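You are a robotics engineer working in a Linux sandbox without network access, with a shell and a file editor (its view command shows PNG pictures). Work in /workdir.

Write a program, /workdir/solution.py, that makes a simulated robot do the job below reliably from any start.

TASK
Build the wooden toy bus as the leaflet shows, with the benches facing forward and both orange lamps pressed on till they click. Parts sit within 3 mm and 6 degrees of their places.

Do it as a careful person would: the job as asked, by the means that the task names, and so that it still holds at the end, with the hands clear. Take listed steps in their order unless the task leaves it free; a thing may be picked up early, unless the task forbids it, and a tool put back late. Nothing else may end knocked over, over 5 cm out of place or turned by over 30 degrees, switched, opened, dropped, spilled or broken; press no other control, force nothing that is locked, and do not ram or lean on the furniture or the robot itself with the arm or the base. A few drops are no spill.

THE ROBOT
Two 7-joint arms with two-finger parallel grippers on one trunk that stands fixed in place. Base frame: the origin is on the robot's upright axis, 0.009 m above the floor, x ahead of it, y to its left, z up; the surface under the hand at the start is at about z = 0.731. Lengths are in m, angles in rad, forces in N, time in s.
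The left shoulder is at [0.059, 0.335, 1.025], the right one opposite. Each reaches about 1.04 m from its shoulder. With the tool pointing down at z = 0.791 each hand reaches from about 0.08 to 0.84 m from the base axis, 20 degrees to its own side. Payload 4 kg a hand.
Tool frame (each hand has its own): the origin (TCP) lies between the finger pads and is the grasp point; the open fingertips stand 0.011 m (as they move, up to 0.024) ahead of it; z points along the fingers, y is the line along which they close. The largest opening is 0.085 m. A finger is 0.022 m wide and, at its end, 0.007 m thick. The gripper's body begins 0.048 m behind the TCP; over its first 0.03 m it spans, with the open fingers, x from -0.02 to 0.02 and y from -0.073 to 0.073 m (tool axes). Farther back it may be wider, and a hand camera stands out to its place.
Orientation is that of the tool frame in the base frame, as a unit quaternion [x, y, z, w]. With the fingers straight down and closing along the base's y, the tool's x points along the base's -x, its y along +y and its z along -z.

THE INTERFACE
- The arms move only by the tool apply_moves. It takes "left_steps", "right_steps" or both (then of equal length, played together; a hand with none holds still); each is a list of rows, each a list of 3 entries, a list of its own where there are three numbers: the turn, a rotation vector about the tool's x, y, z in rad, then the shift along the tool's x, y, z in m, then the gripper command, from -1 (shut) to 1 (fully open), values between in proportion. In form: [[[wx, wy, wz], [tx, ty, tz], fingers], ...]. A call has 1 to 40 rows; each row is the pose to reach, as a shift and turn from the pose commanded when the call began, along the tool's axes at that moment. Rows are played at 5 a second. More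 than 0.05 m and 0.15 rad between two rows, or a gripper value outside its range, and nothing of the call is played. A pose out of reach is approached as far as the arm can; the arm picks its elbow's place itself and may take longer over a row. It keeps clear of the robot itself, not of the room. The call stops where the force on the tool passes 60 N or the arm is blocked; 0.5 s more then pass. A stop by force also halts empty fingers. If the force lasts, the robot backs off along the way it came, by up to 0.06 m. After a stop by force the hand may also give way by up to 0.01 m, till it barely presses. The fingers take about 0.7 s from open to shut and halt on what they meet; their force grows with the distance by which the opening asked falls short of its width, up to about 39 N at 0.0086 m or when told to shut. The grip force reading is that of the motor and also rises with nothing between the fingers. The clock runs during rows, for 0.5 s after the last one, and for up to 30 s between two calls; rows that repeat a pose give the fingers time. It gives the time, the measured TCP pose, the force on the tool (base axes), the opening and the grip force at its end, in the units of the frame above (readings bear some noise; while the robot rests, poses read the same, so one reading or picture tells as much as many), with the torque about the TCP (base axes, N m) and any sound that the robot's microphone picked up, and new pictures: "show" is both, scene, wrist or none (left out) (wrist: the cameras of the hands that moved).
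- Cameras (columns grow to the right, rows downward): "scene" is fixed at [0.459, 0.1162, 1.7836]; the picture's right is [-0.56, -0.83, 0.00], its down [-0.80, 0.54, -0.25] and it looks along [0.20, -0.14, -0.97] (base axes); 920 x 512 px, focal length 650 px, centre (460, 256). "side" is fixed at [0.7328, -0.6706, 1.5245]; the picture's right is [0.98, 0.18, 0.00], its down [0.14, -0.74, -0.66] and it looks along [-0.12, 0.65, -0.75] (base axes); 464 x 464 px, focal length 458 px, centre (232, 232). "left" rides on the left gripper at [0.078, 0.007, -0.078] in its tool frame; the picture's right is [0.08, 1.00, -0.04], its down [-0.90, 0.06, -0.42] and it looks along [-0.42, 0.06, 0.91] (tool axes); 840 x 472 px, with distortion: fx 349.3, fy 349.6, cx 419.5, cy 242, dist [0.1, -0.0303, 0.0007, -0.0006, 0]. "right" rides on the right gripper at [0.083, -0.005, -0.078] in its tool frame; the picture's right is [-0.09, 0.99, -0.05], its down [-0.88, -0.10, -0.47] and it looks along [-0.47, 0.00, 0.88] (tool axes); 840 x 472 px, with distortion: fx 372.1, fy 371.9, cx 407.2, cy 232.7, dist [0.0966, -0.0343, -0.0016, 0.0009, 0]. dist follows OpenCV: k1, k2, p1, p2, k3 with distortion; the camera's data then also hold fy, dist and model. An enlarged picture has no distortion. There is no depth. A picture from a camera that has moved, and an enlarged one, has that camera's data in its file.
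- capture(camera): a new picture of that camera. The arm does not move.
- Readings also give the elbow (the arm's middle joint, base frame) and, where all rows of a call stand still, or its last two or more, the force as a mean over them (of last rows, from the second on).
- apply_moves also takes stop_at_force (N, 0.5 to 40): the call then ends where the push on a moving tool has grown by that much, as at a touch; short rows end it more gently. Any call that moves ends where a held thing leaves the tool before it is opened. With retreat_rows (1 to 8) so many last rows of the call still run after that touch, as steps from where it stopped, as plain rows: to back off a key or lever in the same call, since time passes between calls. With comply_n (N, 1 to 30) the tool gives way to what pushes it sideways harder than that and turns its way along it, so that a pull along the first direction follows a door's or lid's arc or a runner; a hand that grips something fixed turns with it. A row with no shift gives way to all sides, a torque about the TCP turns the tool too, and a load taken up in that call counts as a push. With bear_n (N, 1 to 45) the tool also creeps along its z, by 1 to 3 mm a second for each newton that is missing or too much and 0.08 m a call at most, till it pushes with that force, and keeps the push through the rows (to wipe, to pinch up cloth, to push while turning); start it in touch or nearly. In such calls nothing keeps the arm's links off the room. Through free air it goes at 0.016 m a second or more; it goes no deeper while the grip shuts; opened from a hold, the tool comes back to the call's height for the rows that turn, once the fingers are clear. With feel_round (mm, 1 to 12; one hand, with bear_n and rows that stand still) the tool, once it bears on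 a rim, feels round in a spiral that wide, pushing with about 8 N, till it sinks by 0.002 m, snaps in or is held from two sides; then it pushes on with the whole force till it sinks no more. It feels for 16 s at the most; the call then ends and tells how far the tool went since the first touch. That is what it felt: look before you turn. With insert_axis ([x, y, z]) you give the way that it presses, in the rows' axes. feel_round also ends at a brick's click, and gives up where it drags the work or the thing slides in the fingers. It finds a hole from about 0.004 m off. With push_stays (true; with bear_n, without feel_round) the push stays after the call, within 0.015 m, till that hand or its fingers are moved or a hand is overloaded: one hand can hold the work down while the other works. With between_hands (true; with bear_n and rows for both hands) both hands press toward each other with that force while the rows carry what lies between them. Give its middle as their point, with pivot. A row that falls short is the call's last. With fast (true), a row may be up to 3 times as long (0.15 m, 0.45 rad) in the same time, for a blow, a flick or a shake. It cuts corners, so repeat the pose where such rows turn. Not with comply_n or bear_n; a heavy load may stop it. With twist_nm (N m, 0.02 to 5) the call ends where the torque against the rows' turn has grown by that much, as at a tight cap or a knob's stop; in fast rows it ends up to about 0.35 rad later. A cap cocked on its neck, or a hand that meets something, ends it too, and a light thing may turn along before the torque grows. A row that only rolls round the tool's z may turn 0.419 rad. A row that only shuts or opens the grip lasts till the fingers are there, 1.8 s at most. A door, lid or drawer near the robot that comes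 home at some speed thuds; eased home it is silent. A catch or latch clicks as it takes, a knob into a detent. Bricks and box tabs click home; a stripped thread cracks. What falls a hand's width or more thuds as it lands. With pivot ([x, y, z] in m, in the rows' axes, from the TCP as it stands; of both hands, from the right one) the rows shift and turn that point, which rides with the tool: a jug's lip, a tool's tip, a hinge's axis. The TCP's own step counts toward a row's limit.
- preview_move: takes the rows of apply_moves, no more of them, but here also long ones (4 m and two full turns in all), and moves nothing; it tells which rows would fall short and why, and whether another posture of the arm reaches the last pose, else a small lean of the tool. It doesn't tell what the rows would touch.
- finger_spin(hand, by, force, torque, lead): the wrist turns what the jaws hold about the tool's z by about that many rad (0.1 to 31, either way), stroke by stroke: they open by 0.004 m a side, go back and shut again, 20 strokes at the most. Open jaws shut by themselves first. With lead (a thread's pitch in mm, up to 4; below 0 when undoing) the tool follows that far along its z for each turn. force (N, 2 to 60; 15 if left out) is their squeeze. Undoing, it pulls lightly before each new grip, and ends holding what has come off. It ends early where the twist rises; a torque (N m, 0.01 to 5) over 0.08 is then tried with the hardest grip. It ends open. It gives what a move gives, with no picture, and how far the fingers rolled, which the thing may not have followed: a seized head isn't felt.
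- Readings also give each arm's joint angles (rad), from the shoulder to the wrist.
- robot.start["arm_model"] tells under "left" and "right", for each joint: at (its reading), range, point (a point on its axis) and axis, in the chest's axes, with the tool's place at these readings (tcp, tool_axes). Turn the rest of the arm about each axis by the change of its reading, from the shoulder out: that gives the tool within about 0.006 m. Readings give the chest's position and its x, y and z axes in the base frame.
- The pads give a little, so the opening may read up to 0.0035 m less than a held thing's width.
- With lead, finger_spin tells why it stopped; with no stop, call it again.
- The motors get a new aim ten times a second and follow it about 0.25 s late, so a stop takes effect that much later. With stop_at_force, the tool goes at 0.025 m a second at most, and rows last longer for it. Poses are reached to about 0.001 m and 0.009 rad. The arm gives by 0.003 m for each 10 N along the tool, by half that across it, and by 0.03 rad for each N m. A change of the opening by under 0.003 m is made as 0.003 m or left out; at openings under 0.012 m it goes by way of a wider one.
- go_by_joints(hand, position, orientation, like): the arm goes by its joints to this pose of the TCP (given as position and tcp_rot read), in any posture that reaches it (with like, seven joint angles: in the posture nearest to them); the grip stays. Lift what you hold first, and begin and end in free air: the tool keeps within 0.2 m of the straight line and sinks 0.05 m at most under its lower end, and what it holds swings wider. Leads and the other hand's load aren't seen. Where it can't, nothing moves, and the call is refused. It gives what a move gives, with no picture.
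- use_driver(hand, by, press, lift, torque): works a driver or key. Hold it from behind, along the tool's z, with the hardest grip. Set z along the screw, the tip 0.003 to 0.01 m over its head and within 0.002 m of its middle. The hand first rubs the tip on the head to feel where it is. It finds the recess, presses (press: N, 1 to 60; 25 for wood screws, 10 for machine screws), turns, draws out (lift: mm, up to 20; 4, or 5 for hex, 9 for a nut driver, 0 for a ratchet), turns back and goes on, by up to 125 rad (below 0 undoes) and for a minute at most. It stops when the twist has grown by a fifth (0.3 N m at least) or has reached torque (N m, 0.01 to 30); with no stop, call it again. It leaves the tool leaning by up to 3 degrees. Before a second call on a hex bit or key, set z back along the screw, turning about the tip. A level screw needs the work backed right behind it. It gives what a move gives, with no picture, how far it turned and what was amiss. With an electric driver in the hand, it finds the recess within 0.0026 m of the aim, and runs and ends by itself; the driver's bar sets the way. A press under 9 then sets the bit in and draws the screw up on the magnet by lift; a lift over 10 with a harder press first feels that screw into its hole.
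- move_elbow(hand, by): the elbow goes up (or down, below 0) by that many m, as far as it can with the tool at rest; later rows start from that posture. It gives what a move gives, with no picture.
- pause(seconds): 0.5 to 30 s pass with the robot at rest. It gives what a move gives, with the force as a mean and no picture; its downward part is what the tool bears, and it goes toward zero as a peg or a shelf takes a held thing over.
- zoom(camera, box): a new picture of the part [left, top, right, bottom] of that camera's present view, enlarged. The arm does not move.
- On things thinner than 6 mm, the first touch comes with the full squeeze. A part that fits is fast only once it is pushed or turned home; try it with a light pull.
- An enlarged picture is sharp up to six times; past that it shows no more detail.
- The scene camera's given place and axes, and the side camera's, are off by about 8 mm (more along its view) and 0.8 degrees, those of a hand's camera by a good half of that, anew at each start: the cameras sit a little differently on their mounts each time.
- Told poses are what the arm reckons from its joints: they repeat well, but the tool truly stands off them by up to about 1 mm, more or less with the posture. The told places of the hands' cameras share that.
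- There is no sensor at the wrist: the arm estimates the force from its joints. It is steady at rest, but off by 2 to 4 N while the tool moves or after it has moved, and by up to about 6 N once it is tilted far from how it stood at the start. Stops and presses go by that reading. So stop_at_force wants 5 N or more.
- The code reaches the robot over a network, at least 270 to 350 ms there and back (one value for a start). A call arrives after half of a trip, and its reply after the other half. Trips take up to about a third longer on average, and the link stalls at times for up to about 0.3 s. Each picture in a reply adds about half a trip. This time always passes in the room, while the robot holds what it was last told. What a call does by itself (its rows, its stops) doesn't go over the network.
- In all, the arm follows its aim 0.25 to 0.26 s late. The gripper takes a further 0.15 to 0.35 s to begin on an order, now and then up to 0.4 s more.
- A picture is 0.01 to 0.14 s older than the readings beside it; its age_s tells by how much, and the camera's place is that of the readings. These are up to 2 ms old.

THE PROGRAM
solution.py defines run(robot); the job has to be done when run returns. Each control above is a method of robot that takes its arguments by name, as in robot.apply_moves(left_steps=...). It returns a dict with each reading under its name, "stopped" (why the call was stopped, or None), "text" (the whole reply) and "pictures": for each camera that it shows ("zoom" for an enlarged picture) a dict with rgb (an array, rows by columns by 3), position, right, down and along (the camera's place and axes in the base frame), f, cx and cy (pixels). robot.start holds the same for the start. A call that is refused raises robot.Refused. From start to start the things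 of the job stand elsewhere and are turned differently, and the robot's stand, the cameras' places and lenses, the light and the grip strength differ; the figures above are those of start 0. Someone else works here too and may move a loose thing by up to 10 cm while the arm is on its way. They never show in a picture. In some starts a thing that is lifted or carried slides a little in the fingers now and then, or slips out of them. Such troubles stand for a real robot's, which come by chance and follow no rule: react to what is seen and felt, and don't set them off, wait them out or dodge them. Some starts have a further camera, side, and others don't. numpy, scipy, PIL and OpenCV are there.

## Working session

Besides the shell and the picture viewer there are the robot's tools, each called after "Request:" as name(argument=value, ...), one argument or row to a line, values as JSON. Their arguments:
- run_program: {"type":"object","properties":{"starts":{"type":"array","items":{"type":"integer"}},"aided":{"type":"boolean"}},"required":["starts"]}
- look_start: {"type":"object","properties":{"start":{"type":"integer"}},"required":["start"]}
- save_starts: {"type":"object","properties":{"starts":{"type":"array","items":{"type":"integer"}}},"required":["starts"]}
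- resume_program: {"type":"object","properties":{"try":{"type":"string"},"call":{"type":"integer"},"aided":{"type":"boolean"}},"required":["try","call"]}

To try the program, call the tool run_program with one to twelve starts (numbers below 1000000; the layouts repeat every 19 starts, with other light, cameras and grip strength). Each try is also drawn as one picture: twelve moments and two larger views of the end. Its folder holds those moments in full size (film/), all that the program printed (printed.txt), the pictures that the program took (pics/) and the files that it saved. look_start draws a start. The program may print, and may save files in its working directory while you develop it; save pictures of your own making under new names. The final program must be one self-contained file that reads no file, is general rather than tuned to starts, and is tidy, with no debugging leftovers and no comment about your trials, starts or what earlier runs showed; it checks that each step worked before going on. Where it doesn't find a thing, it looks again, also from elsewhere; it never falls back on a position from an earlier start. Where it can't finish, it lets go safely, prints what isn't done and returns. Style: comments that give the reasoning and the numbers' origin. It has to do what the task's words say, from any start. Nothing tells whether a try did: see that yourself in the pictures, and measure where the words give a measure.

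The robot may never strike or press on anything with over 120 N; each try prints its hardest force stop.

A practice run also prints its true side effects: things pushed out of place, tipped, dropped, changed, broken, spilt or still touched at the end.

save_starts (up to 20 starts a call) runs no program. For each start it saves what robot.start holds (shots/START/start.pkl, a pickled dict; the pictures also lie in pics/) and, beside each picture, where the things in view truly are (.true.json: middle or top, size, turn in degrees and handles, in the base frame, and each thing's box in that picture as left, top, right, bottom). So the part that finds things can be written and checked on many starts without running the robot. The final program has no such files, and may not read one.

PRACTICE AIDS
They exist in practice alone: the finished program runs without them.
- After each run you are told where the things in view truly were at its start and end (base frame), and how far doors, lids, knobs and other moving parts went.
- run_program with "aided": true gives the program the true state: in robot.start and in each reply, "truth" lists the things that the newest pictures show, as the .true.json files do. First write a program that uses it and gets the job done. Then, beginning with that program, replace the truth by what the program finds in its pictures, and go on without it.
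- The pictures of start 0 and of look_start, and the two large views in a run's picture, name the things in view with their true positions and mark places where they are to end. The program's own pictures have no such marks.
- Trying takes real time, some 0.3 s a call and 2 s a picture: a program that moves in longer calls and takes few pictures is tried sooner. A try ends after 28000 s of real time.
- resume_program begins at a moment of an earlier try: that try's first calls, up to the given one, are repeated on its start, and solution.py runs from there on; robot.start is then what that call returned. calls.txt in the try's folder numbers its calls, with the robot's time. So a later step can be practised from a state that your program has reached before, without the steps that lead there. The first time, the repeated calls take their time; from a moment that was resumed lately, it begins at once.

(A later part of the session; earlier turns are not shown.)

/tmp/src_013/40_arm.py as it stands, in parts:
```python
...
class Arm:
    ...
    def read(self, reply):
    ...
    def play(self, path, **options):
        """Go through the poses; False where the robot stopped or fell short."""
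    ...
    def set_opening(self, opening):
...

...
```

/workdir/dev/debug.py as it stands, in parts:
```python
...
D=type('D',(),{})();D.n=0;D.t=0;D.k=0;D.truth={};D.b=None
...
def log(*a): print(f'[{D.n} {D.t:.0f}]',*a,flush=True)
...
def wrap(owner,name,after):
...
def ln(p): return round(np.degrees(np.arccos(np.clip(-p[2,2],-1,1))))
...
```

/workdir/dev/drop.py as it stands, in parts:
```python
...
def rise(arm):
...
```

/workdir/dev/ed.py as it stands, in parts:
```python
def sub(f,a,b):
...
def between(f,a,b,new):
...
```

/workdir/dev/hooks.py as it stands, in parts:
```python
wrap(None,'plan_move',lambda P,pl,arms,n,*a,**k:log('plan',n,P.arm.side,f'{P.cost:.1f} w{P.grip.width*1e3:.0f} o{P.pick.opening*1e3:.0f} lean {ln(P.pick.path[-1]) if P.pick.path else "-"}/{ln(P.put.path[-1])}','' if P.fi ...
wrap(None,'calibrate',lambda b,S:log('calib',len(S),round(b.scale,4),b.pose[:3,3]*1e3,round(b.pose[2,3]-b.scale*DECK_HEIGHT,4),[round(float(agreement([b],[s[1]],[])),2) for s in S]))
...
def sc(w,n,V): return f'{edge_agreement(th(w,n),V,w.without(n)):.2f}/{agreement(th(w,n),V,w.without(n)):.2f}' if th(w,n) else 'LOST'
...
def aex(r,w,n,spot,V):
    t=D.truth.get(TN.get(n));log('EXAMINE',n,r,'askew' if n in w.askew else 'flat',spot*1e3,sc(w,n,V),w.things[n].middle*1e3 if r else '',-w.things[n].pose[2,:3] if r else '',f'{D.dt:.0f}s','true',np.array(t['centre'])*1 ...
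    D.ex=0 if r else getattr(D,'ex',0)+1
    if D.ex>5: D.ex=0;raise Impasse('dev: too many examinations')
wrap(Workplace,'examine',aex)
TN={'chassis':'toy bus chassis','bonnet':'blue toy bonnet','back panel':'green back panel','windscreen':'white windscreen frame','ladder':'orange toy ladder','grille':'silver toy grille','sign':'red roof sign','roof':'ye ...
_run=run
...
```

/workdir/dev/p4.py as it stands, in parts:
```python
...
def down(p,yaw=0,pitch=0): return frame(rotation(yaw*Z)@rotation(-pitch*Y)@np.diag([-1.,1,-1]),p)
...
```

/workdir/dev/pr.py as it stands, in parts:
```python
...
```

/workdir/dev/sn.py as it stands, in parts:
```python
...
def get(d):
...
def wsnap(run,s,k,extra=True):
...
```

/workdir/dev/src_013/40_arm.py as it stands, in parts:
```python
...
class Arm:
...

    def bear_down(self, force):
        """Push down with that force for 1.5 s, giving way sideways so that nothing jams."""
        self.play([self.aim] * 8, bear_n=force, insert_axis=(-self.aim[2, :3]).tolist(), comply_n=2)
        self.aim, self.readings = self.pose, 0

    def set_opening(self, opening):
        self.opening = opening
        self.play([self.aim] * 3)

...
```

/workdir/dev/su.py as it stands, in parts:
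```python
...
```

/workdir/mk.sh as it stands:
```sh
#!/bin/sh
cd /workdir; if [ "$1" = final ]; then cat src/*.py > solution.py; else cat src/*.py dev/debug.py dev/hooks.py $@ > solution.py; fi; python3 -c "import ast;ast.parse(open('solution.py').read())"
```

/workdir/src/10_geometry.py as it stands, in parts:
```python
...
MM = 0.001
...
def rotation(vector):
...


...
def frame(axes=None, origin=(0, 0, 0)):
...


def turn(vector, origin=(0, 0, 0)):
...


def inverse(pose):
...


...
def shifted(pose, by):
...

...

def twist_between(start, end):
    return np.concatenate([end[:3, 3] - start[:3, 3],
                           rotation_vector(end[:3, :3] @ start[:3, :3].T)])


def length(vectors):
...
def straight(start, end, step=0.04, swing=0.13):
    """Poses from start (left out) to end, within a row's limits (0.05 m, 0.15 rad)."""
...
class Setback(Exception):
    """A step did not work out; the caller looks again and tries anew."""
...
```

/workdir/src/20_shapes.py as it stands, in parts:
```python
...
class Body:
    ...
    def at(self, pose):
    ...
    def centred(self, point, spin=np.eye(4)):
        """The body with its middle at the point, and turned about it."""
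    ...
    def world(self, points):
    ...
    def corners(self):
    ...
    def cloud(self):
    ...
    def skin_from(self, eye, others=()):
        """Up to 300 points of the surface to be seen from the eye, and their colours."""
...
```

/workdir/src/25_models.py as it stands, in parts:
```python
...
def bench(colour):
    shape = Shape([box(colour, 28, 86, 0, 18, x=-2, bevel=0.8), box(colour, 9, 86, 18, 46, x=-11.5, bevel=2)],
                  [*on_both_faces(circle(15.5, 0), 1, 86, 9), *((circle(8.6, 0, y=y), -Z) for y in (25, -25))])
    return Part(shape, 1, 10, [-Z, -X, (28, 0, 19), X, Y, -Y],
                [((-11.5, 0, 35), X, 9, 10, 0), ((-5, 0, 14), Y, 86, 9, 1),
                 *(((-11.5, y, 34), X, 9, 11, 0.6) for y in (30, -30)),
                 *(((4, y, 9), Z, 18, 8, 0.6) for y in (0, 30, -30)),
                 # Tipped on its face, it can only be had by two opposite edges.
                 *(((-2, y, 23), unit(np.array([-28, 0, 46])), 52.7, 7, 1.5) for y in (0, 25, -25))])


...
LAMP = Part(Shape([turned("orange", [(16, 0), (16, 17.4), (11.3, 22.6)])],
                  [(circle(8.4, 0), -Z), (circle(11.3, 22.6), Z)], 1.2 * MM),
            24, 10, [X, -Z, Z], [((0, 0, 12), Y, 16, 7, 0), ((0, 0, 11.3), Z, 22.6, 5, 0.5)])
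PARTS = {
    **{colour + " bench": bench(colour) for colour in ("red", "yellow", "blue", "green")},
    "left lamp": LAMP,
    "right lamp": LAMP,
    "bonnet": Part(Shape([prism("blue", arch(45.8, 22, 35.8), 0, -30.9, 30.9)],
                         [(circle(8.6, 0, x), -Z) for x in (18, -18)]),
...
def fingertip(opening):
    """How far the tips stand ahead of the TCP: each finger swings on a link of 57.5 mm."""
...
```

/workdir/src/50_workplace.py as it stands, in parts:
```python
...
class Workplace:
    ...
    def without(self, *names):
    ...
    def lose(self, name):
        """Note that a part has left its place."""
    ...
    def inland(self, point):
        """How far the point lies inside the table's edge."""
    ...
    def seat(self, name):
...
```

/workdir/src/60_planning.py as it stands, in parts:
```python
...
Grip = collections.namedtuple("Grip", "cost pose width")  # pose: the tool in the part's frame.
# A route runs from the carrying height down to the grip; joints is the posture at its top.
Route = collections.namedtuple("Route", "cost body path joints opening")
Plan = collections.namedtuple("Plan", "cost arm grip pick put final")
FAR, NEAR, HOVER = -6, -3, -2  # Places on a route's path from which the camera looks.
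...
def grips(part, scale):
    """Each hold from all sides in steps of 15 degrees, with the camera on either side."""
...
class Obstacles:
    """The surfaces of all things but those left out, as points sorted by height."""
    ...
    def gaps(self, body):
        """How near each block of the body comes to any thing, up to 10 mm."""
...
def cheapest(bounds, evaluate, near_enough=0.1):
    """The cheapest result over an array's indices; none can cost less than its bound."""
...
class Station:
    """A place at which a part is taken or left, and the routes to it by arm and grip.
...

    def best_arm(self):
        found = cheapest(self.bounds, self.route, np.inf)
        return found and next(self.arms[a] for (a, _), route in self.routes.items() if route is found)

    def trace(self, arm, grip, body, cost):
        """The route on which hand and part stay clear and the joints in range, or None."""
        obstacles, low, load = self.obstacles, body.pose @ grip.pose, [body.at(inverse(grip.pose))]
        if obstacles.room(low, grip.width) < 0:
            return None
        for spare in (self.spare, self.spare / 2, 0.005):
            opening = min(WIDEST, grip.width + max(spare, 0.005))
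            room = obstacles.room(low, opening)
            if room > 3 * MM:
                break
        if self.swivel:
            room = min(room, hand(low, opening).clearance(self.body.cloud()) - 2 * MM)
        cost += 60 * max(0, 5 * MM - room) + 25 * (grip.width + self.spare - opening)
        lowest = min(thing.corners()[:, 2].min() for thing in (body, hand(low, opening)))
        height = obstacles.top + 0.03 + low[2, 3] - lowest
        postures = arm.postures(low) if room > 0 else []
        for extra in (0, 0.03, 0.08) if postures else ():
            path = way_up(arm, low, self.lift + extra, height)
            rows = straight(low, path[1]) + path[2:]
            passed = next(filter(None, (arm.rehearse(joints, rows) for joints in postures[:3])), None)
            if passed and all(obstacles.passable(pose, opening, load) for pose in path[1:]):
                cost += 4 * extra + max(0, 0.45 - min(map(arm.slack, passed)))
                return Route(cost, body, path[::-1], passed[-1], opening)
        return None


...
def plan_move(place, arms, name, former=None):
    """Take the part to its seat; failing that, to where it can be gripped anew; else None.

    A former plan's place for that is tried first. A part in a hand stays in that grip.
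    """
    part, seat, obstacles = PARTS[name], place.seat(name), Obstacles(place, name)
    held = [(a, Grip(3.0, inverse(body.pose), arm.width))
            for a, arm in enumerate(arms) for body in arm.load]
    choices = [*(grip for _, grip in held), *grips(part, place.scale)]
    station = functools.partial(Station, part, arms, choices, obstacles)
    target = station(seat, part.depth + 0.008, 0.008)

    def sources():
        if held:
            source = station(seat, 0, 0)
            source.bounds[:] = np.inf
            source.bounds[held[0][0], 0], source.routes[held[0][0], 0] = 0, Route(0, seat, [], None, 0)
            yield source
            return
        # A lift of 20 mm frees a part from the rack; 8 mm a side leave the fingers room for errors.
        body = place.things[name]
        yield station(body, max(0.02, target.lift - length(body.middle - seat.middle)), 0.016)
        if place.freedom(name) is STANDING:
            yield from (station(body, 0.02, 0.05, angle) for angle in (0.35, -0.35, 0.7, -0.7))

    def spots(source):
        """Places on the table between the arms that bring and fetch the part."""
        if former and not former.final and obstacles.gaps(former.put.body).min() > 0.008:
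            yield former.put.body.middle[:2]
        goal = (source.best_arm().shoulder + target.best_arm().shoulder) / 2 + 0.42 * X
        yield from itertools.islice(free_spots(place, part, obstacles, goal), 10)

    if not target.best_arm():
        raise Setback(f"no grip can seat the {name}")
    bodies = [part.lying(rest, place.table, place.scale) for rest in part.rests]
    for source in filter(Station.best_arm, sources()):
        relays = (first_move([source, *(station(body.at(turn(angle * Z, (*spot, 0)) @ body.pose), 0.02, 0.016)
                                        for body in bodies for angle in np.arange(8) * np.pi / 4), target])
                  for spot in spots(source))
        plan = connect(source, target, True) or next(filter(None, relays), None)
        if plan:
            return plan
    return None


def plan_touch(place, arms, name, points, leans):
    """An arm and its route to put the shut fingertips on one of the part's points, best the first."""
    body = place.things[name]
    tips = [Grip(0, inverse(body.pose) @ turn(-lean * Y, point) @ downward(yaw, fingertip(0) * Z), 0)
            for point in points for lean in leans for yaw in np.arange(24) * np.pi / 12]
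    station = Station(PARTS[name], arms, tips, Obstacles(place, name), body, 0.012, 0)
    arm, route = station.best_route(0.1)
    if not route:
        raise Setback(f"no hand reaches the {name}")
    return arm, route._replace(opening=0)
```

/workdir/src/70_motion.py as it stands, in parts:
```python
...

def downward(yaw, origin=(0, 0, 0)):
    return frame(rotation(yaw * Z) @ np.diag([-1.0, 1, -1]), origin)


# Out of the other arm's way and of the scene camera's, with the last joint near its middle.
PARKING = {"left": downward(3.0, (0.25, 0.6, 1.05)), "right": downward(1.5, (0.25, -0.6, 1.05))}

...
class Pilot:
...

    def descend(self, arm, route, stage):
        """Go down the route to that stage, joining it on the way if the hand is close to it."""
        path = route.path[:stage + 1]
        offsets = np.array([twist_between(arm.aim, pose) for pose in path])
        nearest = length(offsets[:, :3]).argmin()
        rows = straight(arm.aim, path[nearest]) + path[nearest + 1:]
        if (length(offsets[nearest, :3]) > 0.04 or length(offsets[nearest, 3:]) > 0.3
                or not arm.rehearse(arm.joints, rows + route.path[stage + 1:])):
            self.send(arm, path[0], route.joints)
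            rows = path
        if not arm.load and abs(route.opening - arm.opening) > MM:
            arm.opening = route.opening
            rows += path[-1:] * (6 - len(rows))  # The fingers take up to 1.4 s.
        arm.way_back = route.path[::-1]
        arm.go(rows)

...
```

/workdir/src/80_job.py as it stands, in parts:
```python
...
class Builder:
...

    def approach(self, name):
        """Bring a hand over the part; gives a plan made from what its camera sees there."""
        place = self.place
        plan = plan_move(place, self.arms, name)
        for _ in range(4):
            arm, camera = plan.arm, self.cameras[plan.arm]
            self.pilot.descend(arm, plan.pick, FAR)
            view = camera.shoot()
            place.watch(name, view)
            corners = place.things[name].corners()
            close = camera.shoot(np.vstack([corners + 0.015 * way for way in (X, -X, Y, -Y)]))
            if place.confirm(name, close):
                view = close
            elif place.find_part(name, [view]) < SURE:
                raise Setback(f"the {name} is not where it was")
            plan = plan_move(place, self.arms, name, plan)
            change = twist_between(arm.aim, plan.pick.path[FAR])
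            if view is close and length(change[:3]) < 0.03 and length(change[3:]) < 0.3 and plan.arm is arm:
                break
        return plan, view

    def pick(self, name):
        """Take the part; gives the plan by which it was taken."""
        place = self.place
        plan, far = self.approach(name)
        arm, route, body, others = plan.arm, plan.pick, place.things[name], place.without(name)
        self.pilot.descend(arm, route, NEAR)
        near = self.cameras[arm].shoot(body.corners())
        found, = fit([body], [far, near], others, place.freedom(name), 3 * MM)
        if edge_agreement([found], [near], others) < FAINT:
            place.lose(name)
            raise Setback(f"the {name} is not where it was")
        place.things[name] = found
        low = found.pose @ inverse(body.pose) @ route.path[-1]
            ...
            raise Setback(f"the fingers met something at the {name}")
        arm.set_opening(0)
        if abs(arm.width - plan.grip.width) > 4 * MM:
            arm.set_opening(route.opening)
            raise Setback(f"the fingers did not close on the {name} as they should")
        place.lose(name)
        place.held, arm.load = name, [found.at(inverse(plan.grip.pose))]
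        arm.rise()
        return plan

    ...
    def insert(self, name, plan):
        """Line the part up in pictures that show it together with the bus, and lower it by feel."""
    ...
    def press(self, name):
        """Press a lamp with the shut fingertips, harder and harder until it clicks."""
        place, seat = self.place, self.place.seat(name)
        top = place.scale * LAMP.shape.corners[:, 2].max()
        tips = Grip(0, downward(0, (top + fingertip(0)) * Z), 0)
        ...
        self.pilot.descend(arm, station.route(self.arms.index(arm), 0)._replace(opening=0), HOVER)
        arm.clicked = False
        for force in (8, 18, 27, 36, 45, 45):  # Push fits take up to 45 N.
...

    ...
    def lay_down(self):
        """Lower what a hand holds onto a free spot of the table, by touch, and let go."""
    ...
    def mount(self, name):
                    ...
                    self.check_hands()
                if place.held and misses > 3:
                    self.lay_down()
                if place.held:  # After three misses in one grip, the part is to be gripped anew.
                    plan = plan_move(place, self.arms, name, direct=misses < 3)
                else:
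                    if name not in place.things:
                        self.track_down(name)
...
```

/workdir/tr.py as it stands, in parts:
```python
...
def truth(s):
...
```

```bash
cd /workdir && cat > /tmp/e.py <<'EOF'
exec(open('dev/ed.py').read())
sub(25,'''                 # Tipped on its face,''','''                 *(((-11.5, y, 23), Z, 46, 9, 0.8) for y in (0, 30, -30)),
                 # Tipped on its face,''')
sub(60,'"cost body path joints opening"','"cost arm body path joints opening"')
between(60,'    def best_arm(self):','    def trace','''    def any_route(self):
        return cheapest(self.bounds, self.route, np.inf)

''')
sub(60,'''        obstacles, low, load = self.obstacles, body.pose @ grip.pose, [body.at(inverse(grip.pose))]
''','''        obstacles, low = self.obstacles, body.pose @ grip.pose
        load = [body.at(inverse(grip.pose))] if grip.width else []
''')
sub(60,"return Route(cost, body, path[::-1]","return Route(cost, arm, body, path[::-1]")
sub(60,'''    held = [(a, Grip(3.0, inverse(body.pose), arm.width))
            for a, arm in enumerate(arms) for body in arm.load]
    choices = [*(grip for _, grip in held), *grips(part, place.scale)]
''','''    held = [Grip(3.0, inverse(body.pose), arm.width) for arm in arms for body in arm.load]
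    choices = held + grips(part, place.scale)
''')
sub(60,'''            source = station(seat, 0, 0)
            source.bounds[:] = np.inf
            source.bounds[held[0][0], 0], source.routes[held[0][0], 0] = 0, Route(0, seat, [], None, 0)
''','''            source, a = station(seat, 0, 0), int(not arms[0].load)
            source.bounds[:] = np.inf
            source.bounds[a, 0], source.routes[a, 0] = 0, Route(0, arms[a], seat, [], None, 0)
''')
sub(60,"goal = (source.best_arm().shoulder + target.best_arm().shoulder) / 2","goal = (source.any_route().arm.shoulder + target.any_route().arm.shoulder) / 2")
sub(60,"if not target.best_arm():","if not target.any_route():")
sub(60,"filter(Station.best_arm, sources())","filter(Station.any_route, sources())")
between(60,'def plan_touch',None,'''def plan_touch(place, arms, name, points):
    """A route that puts the shut fingertips on one of the part's points, the earlier the better."""
    body = place.things[name]
    tips = [Grip(0.05 * i, inverse(body.pose) @ turn(lean, point) @ downward(yaw, fingertip(0) * Z), 0)
            for i, point in enumerate(points) for lean in 0.35 * np.array([0 * Y, -Y, -2 * Y, X, -X])
            for yaw in np.arange(12) * np.pi / 6]
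    station = Station(PARTS[name], arms, tips, Obstacles(place, name), body, 0.012, 0)
    prices = np.array([tip.cost for tip in tips])

    def evaluate(a, g):
        route = station.route(a, g)
        return route and route._replace(cost=route.cost + prices[g], opening=0)

    route = cheapest(station.bounds + prices, evaluate)
    if not route:
        raise Setback(f"no hand reaches the {name}")
    return route


def plan_slide(place, name, tool):
    """The shift that takes the part, and the tool that presses on it, furthest from other things."""
    body, obstacles = place.things[name], Obstacles(place, name)
    tree, squeeze = cKDTree(obstacles.points[:, :2]), min(0, obstacles.gaps(body).min()) - MM

    def free(shift):
        return (obstacles.gaps(body.centred(body.middle + shift)).min() > squeeze
                and obstacles.room(shifted(tool, shift), 0) > 0 and place.inland(body.middle + shift) > 0.02)

    def merit(shift):
        room = min(tree.query((body.cloud() + shift)[:, :2])[0].min(), place.inland(body.middle + shift) - 0.02)
        return min(room, 0.04) - 0.1 * length(shift) - 0.3 * max(0, (body.middle + shift)[0] - 0.7)

    shifts = [shift for angle in np.arange(24) * np.pi / 12 for shift in itertools.takewhile(
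        free, np.outer(np.arange(0.004, 0.12, 0.004), rotation(angle * Z) @ X)) if length(shift) > 0.015]
    if not shifts:
        raise Setback(f"the {name} is hemmed in")
    return max(shifts, key=merit)


''')
sub(70,'''def downward(yaw, origin=(0, 0, 0)):
    return frame(rotation(yaw * Z) @ np.diag([-1.0, 1, -1]), origin)


''','')
sub(10,'''def twist_between(''','''def downward(yaw, origin=(0, 0, 0)):
    """A tool pose with the fingers straight down."""
    return frame(rotation(yaw * Z) @ np.diag([-1.0, 1, -1]), origin)


def twist_between(''')
sub(70,'''    def descend(self, arm, route, stage):
        """Go down the route to that stage, joining it on the way if the hand is close to it."""
        path = route.path[:stage + 1]
''','''    def descend(self, route, stage):
        """Go down the route to that stage, joining it on the way if the hand is close to it."""
        arm, path = route.arm, route.path[:stage + 1]
''')
between(40,'    def bear_down','    def set_opening','''    def wipe(self, path, force, **options):
        """Go through the poses while pushing down with that force."""
        self.play(path, bear_n=force, insert_axis=(-self.aim[2, :3]).tolist(), **options)
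        self.aim, self.readings = self.pose, 0

    def bear_down(self, force):
        """Push down for 1.5 s, giving way sideways so that nothing jams."""
        self.wipe([self.aim] * 8, force, comply_n=2)

''')
between(80,'''        place, seat = self.place, self.place.seat(name)
        top =''','        arm.clicked = False','''        top = self.place.seat(name).world(LAMP.shape.corners[:, 2].max() * Z)
        route = plan_touch(self.place, self.arms, name, [top])
        self.pilot.descend(route, HOVER)
        arm = route.arm
''')
sub(80,'''    def approach(self, name):''','''    def slide(self, name):
        """Draw a part into the open under the shut fingertips, whose rubber holds better than the table."""
        place, body = self.place, self.place.things[name]
        points, _ = body.skin_from(body.middle + Z, place.without(name))
        points = points[np.argsort(length((points - body.middle)[:, :2]))]
        route = plan_touch(place, self.arms, name, points[:len(points) // 2:len(points) // 24 + 1])
        arm, shift = route.arm, plan_slide(place, name, route.path[-1])
        self.pilot.descend(route, NEAR)
        place.lose(name)
        place.last_seen = body.middle + shift
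        arm.play(straight(arm.aim, route.path[-1], 2 * MM), stop_at_force=6)
        arm.wipe([arm.aim] * 4 + straight(arm.aim, shifted(arm.aim, shift), 4 * MM), 6)
        arm.way_back = [shifted(pose, shift) for pose in route.path[::-1]]
        arm.rise()

    def plan_pick(self, name, former=None):
        plan = plan_move(self.place, self.arms, name, former)
        if not plan:
            self.slide(name)
            raise Setback(f"the fingers had no room at the {name}")
        return plan

    def approach(self, name):''')
sub(80,'''        plan = plan_move(place, self.arms, name)
        for _ in range(4):''','''        plan = self.plan_pick(name)
        for _ in range(4):''')
sub(80,"plan = plan_move(place, self.arms, name, plan)","plan = self.plan_pick(name, plan)")
sub(80,'''                if place.held and misses > 3:
                    self.lay_down()
                if place.held:  # After three misses in one grip, the part is to be gripped anew.
                    plan = plan_move(place, self.arms, name, direct=misses < 3)
                else:
''','''                # After three misses in one grip, the part is laid down and gripped anew.
                plan = place.held and misses < 3 and plan_move(place, self.arms, name)
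                if not plan:
                    self.lay_down()
''')
sub(80,'''            arm.set_opening(route.opening)
            raise Setback(f"the fingers did not close on the {name} as they should")
        place.lose(name)
''','''            arm.set_opening(route.opening)
            raise Setback(f"the fingers did not close on the {name} as they should")
''')
sub(80,'''        arm.set_opening(0)
        if abs(''','''        arm.set_opening(0)
        place.lose(name)
        if abs(''')
import re
s=open('src/80_job.py').read();open('src/80_job.py','w').write(s.replace('descend(arm, ','descend('))
s=open('dev/drop.py').read();open('dev/drop.py','w').write(s.replace('descend(arm,','descend('))
sub('dev/hooks.py',"lambda P,pl,arms,n,*a,**k:log('plan',n,P.arm.side","lambda P,pl,arms,n,*a,**k:log('plan',n,'NONE',f'{D.dt:.0f}s') if not P else log('plan',n,P.arm.side")
sub('dev/hooks.py',"    t=D.truth.get(TN.get(n));","    s0,fb=r;r=n in w.things;t=D.truth.get(TN.get(n));")
sub('dev/hooks.py',"spot*1e3,sc(w,n,V),","spot*1e3,f'{s0:.2f}',")
sub('dev/hooks.py',"wrap(Workplace,'examine',aex)","wrap(Workplace,'examine',aex)\nwrap(None,'plan_slide',lambda r,w,n,t:log('SLIDE',n,t[:3,3]*1e3,ln(t),r*1e3,f'{D.dt:.0f}s'))")
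EOF
python3 /tmp/e.py
cat > /tmp/t.py <<'EOF'
import sys;sys.path.insert(0,'/workdir/dev')
from sn import *
import time
for s,k,name in ((6,155,'grille'),(7,139,'grille'),(11,153,'grille'),(7,8,'green bench'),(7,69,'yellow bench')):
  w,arms,S=wsnap(14,s,k)
  for i in range(3):
    t=time.time();P=plan_move(w,arms,name);print(s,name,P and (P.cost,P.final),time.time()-t)
    if P: break
    body=w.things[name];points, _ = body.skin_from(body.middle + Z, w.without(name))
    points = points[np.argsort(length((points - body.middle)[:, :2]))]
    route = plan_touch(w, arms, name, points[:len(points) // 2:len(points) // 24 + 1]);sh=plan_slide(w,name,route.path[-1])
    print('   ',len(points),(route.path[-1][:3,3]-body.middle)*1e3,lean(route.path[-1]),sh*1e3,time.time()-t);w.things[name]=body.centred(body.middle+sh)
w,arms,S=wsnap(14,7,139);t=time.time()
r=plan_touch(w,arms,'left lamp',[w.seat('left lamp').world(LAMP.shape.corners[:, 2].max() * Z)]);print(lean(r.path[-1]),time.time()-t)
EOF
timeout 550 python3 /tmp/t.py
```

```text
6 grille None 1.0919935703277588
    76 [ 2.54 10.41 28.23] 0.0 [ -26.92 -100.46    0.  ] 1.4351422786712646
6 grille (np.float64(3.5979223771074933), True) 0.15872502326965332
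7 grille None 1.2293646335601807
    76 [11.42  1.04 28.51] 0.0 [ 88.87 -23.81   0.  ] 1.5029308795928955
7 grille (np.float64(1.9370948997419566), np.False_) 1.0068836212158203
11 grille None 3.5182461738586426
    104 [-3.64  1.28 43.54] 0.0 [44.  0.  0.] 4.049284934997559
11 grille None 7.062129259109497
    104 [-3.64  1.28 43.54] 0.0 [ -4.14 -15.45   0.  ] 8.245628118515015
11 grille None 6.9216742515563965
    104 [-3.64  1.28 43.54] 0.0 [16.  0.  0.] 8.05142331123352
7 green bench (np.float64(6.565783242699786), np.False_) 6.194112300872803
7 yellow bench (np.float64(3.2003488646707883), np.False_) 7.032472372055054
0.0 0.02332019805908203
```

```bash
cd /workdir && sed -i 's/D.ex>5/D.ex>7/' dev/hooks.py && ./mk.sh && rm -rf dev/src_015 && cp -r src dev/src_015
cat > dev/names.py <<'EOF'
# crude undefined / unused name check
import ast,sys,builtins,re
src=open('/workdir/solution.py').read();t=ast.parse(src)
st={n.id for n in ast.walk(t) if isinstance(n,ast.Name) and not isinstance(n.ctx,ast.Load)}|{n.name for n in ast.walk(t) if isinstance(n,(ast.FunctionDef,ast.ClassDef,ast.ExceptHandler))}|{n.arg for n in ast.walk(t) if isinstance(n,ast.arg)}|{(n.asname or n.name) for n in ast.walk(t) if isinstance(n,ast.alias)}
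ld={n.id for n in ast.walk(t) if isinstance(n,ast.Name) and isinstance(n.ctx,ast.Load)}
at={n.attr for n in ast.walk(t) if isinstance(n,ast.Attribute) and isinstance(n.ctx,ast.Load)}
print('unused',sorted(filter(None,st-ld-at)))
import symtable
top=symtable.symtable(src,'s','exec');G={s.get_name() for s in top.get_symbols() if s.is_assigned() or s.is_imported()}|set(dir(builtins))
def walk(T):
    for s in T.get_symbols():
        if s.is_global() and s.get_name() not in G: print('undefined',T.get_name(),s.get_name())
    for c in T.get_children(): walk(c)
walk(top)
EOF
python3 dev/names.py
```

```text
unused ['_', '__getattr__', 'fb', 'os', 'pl']
```

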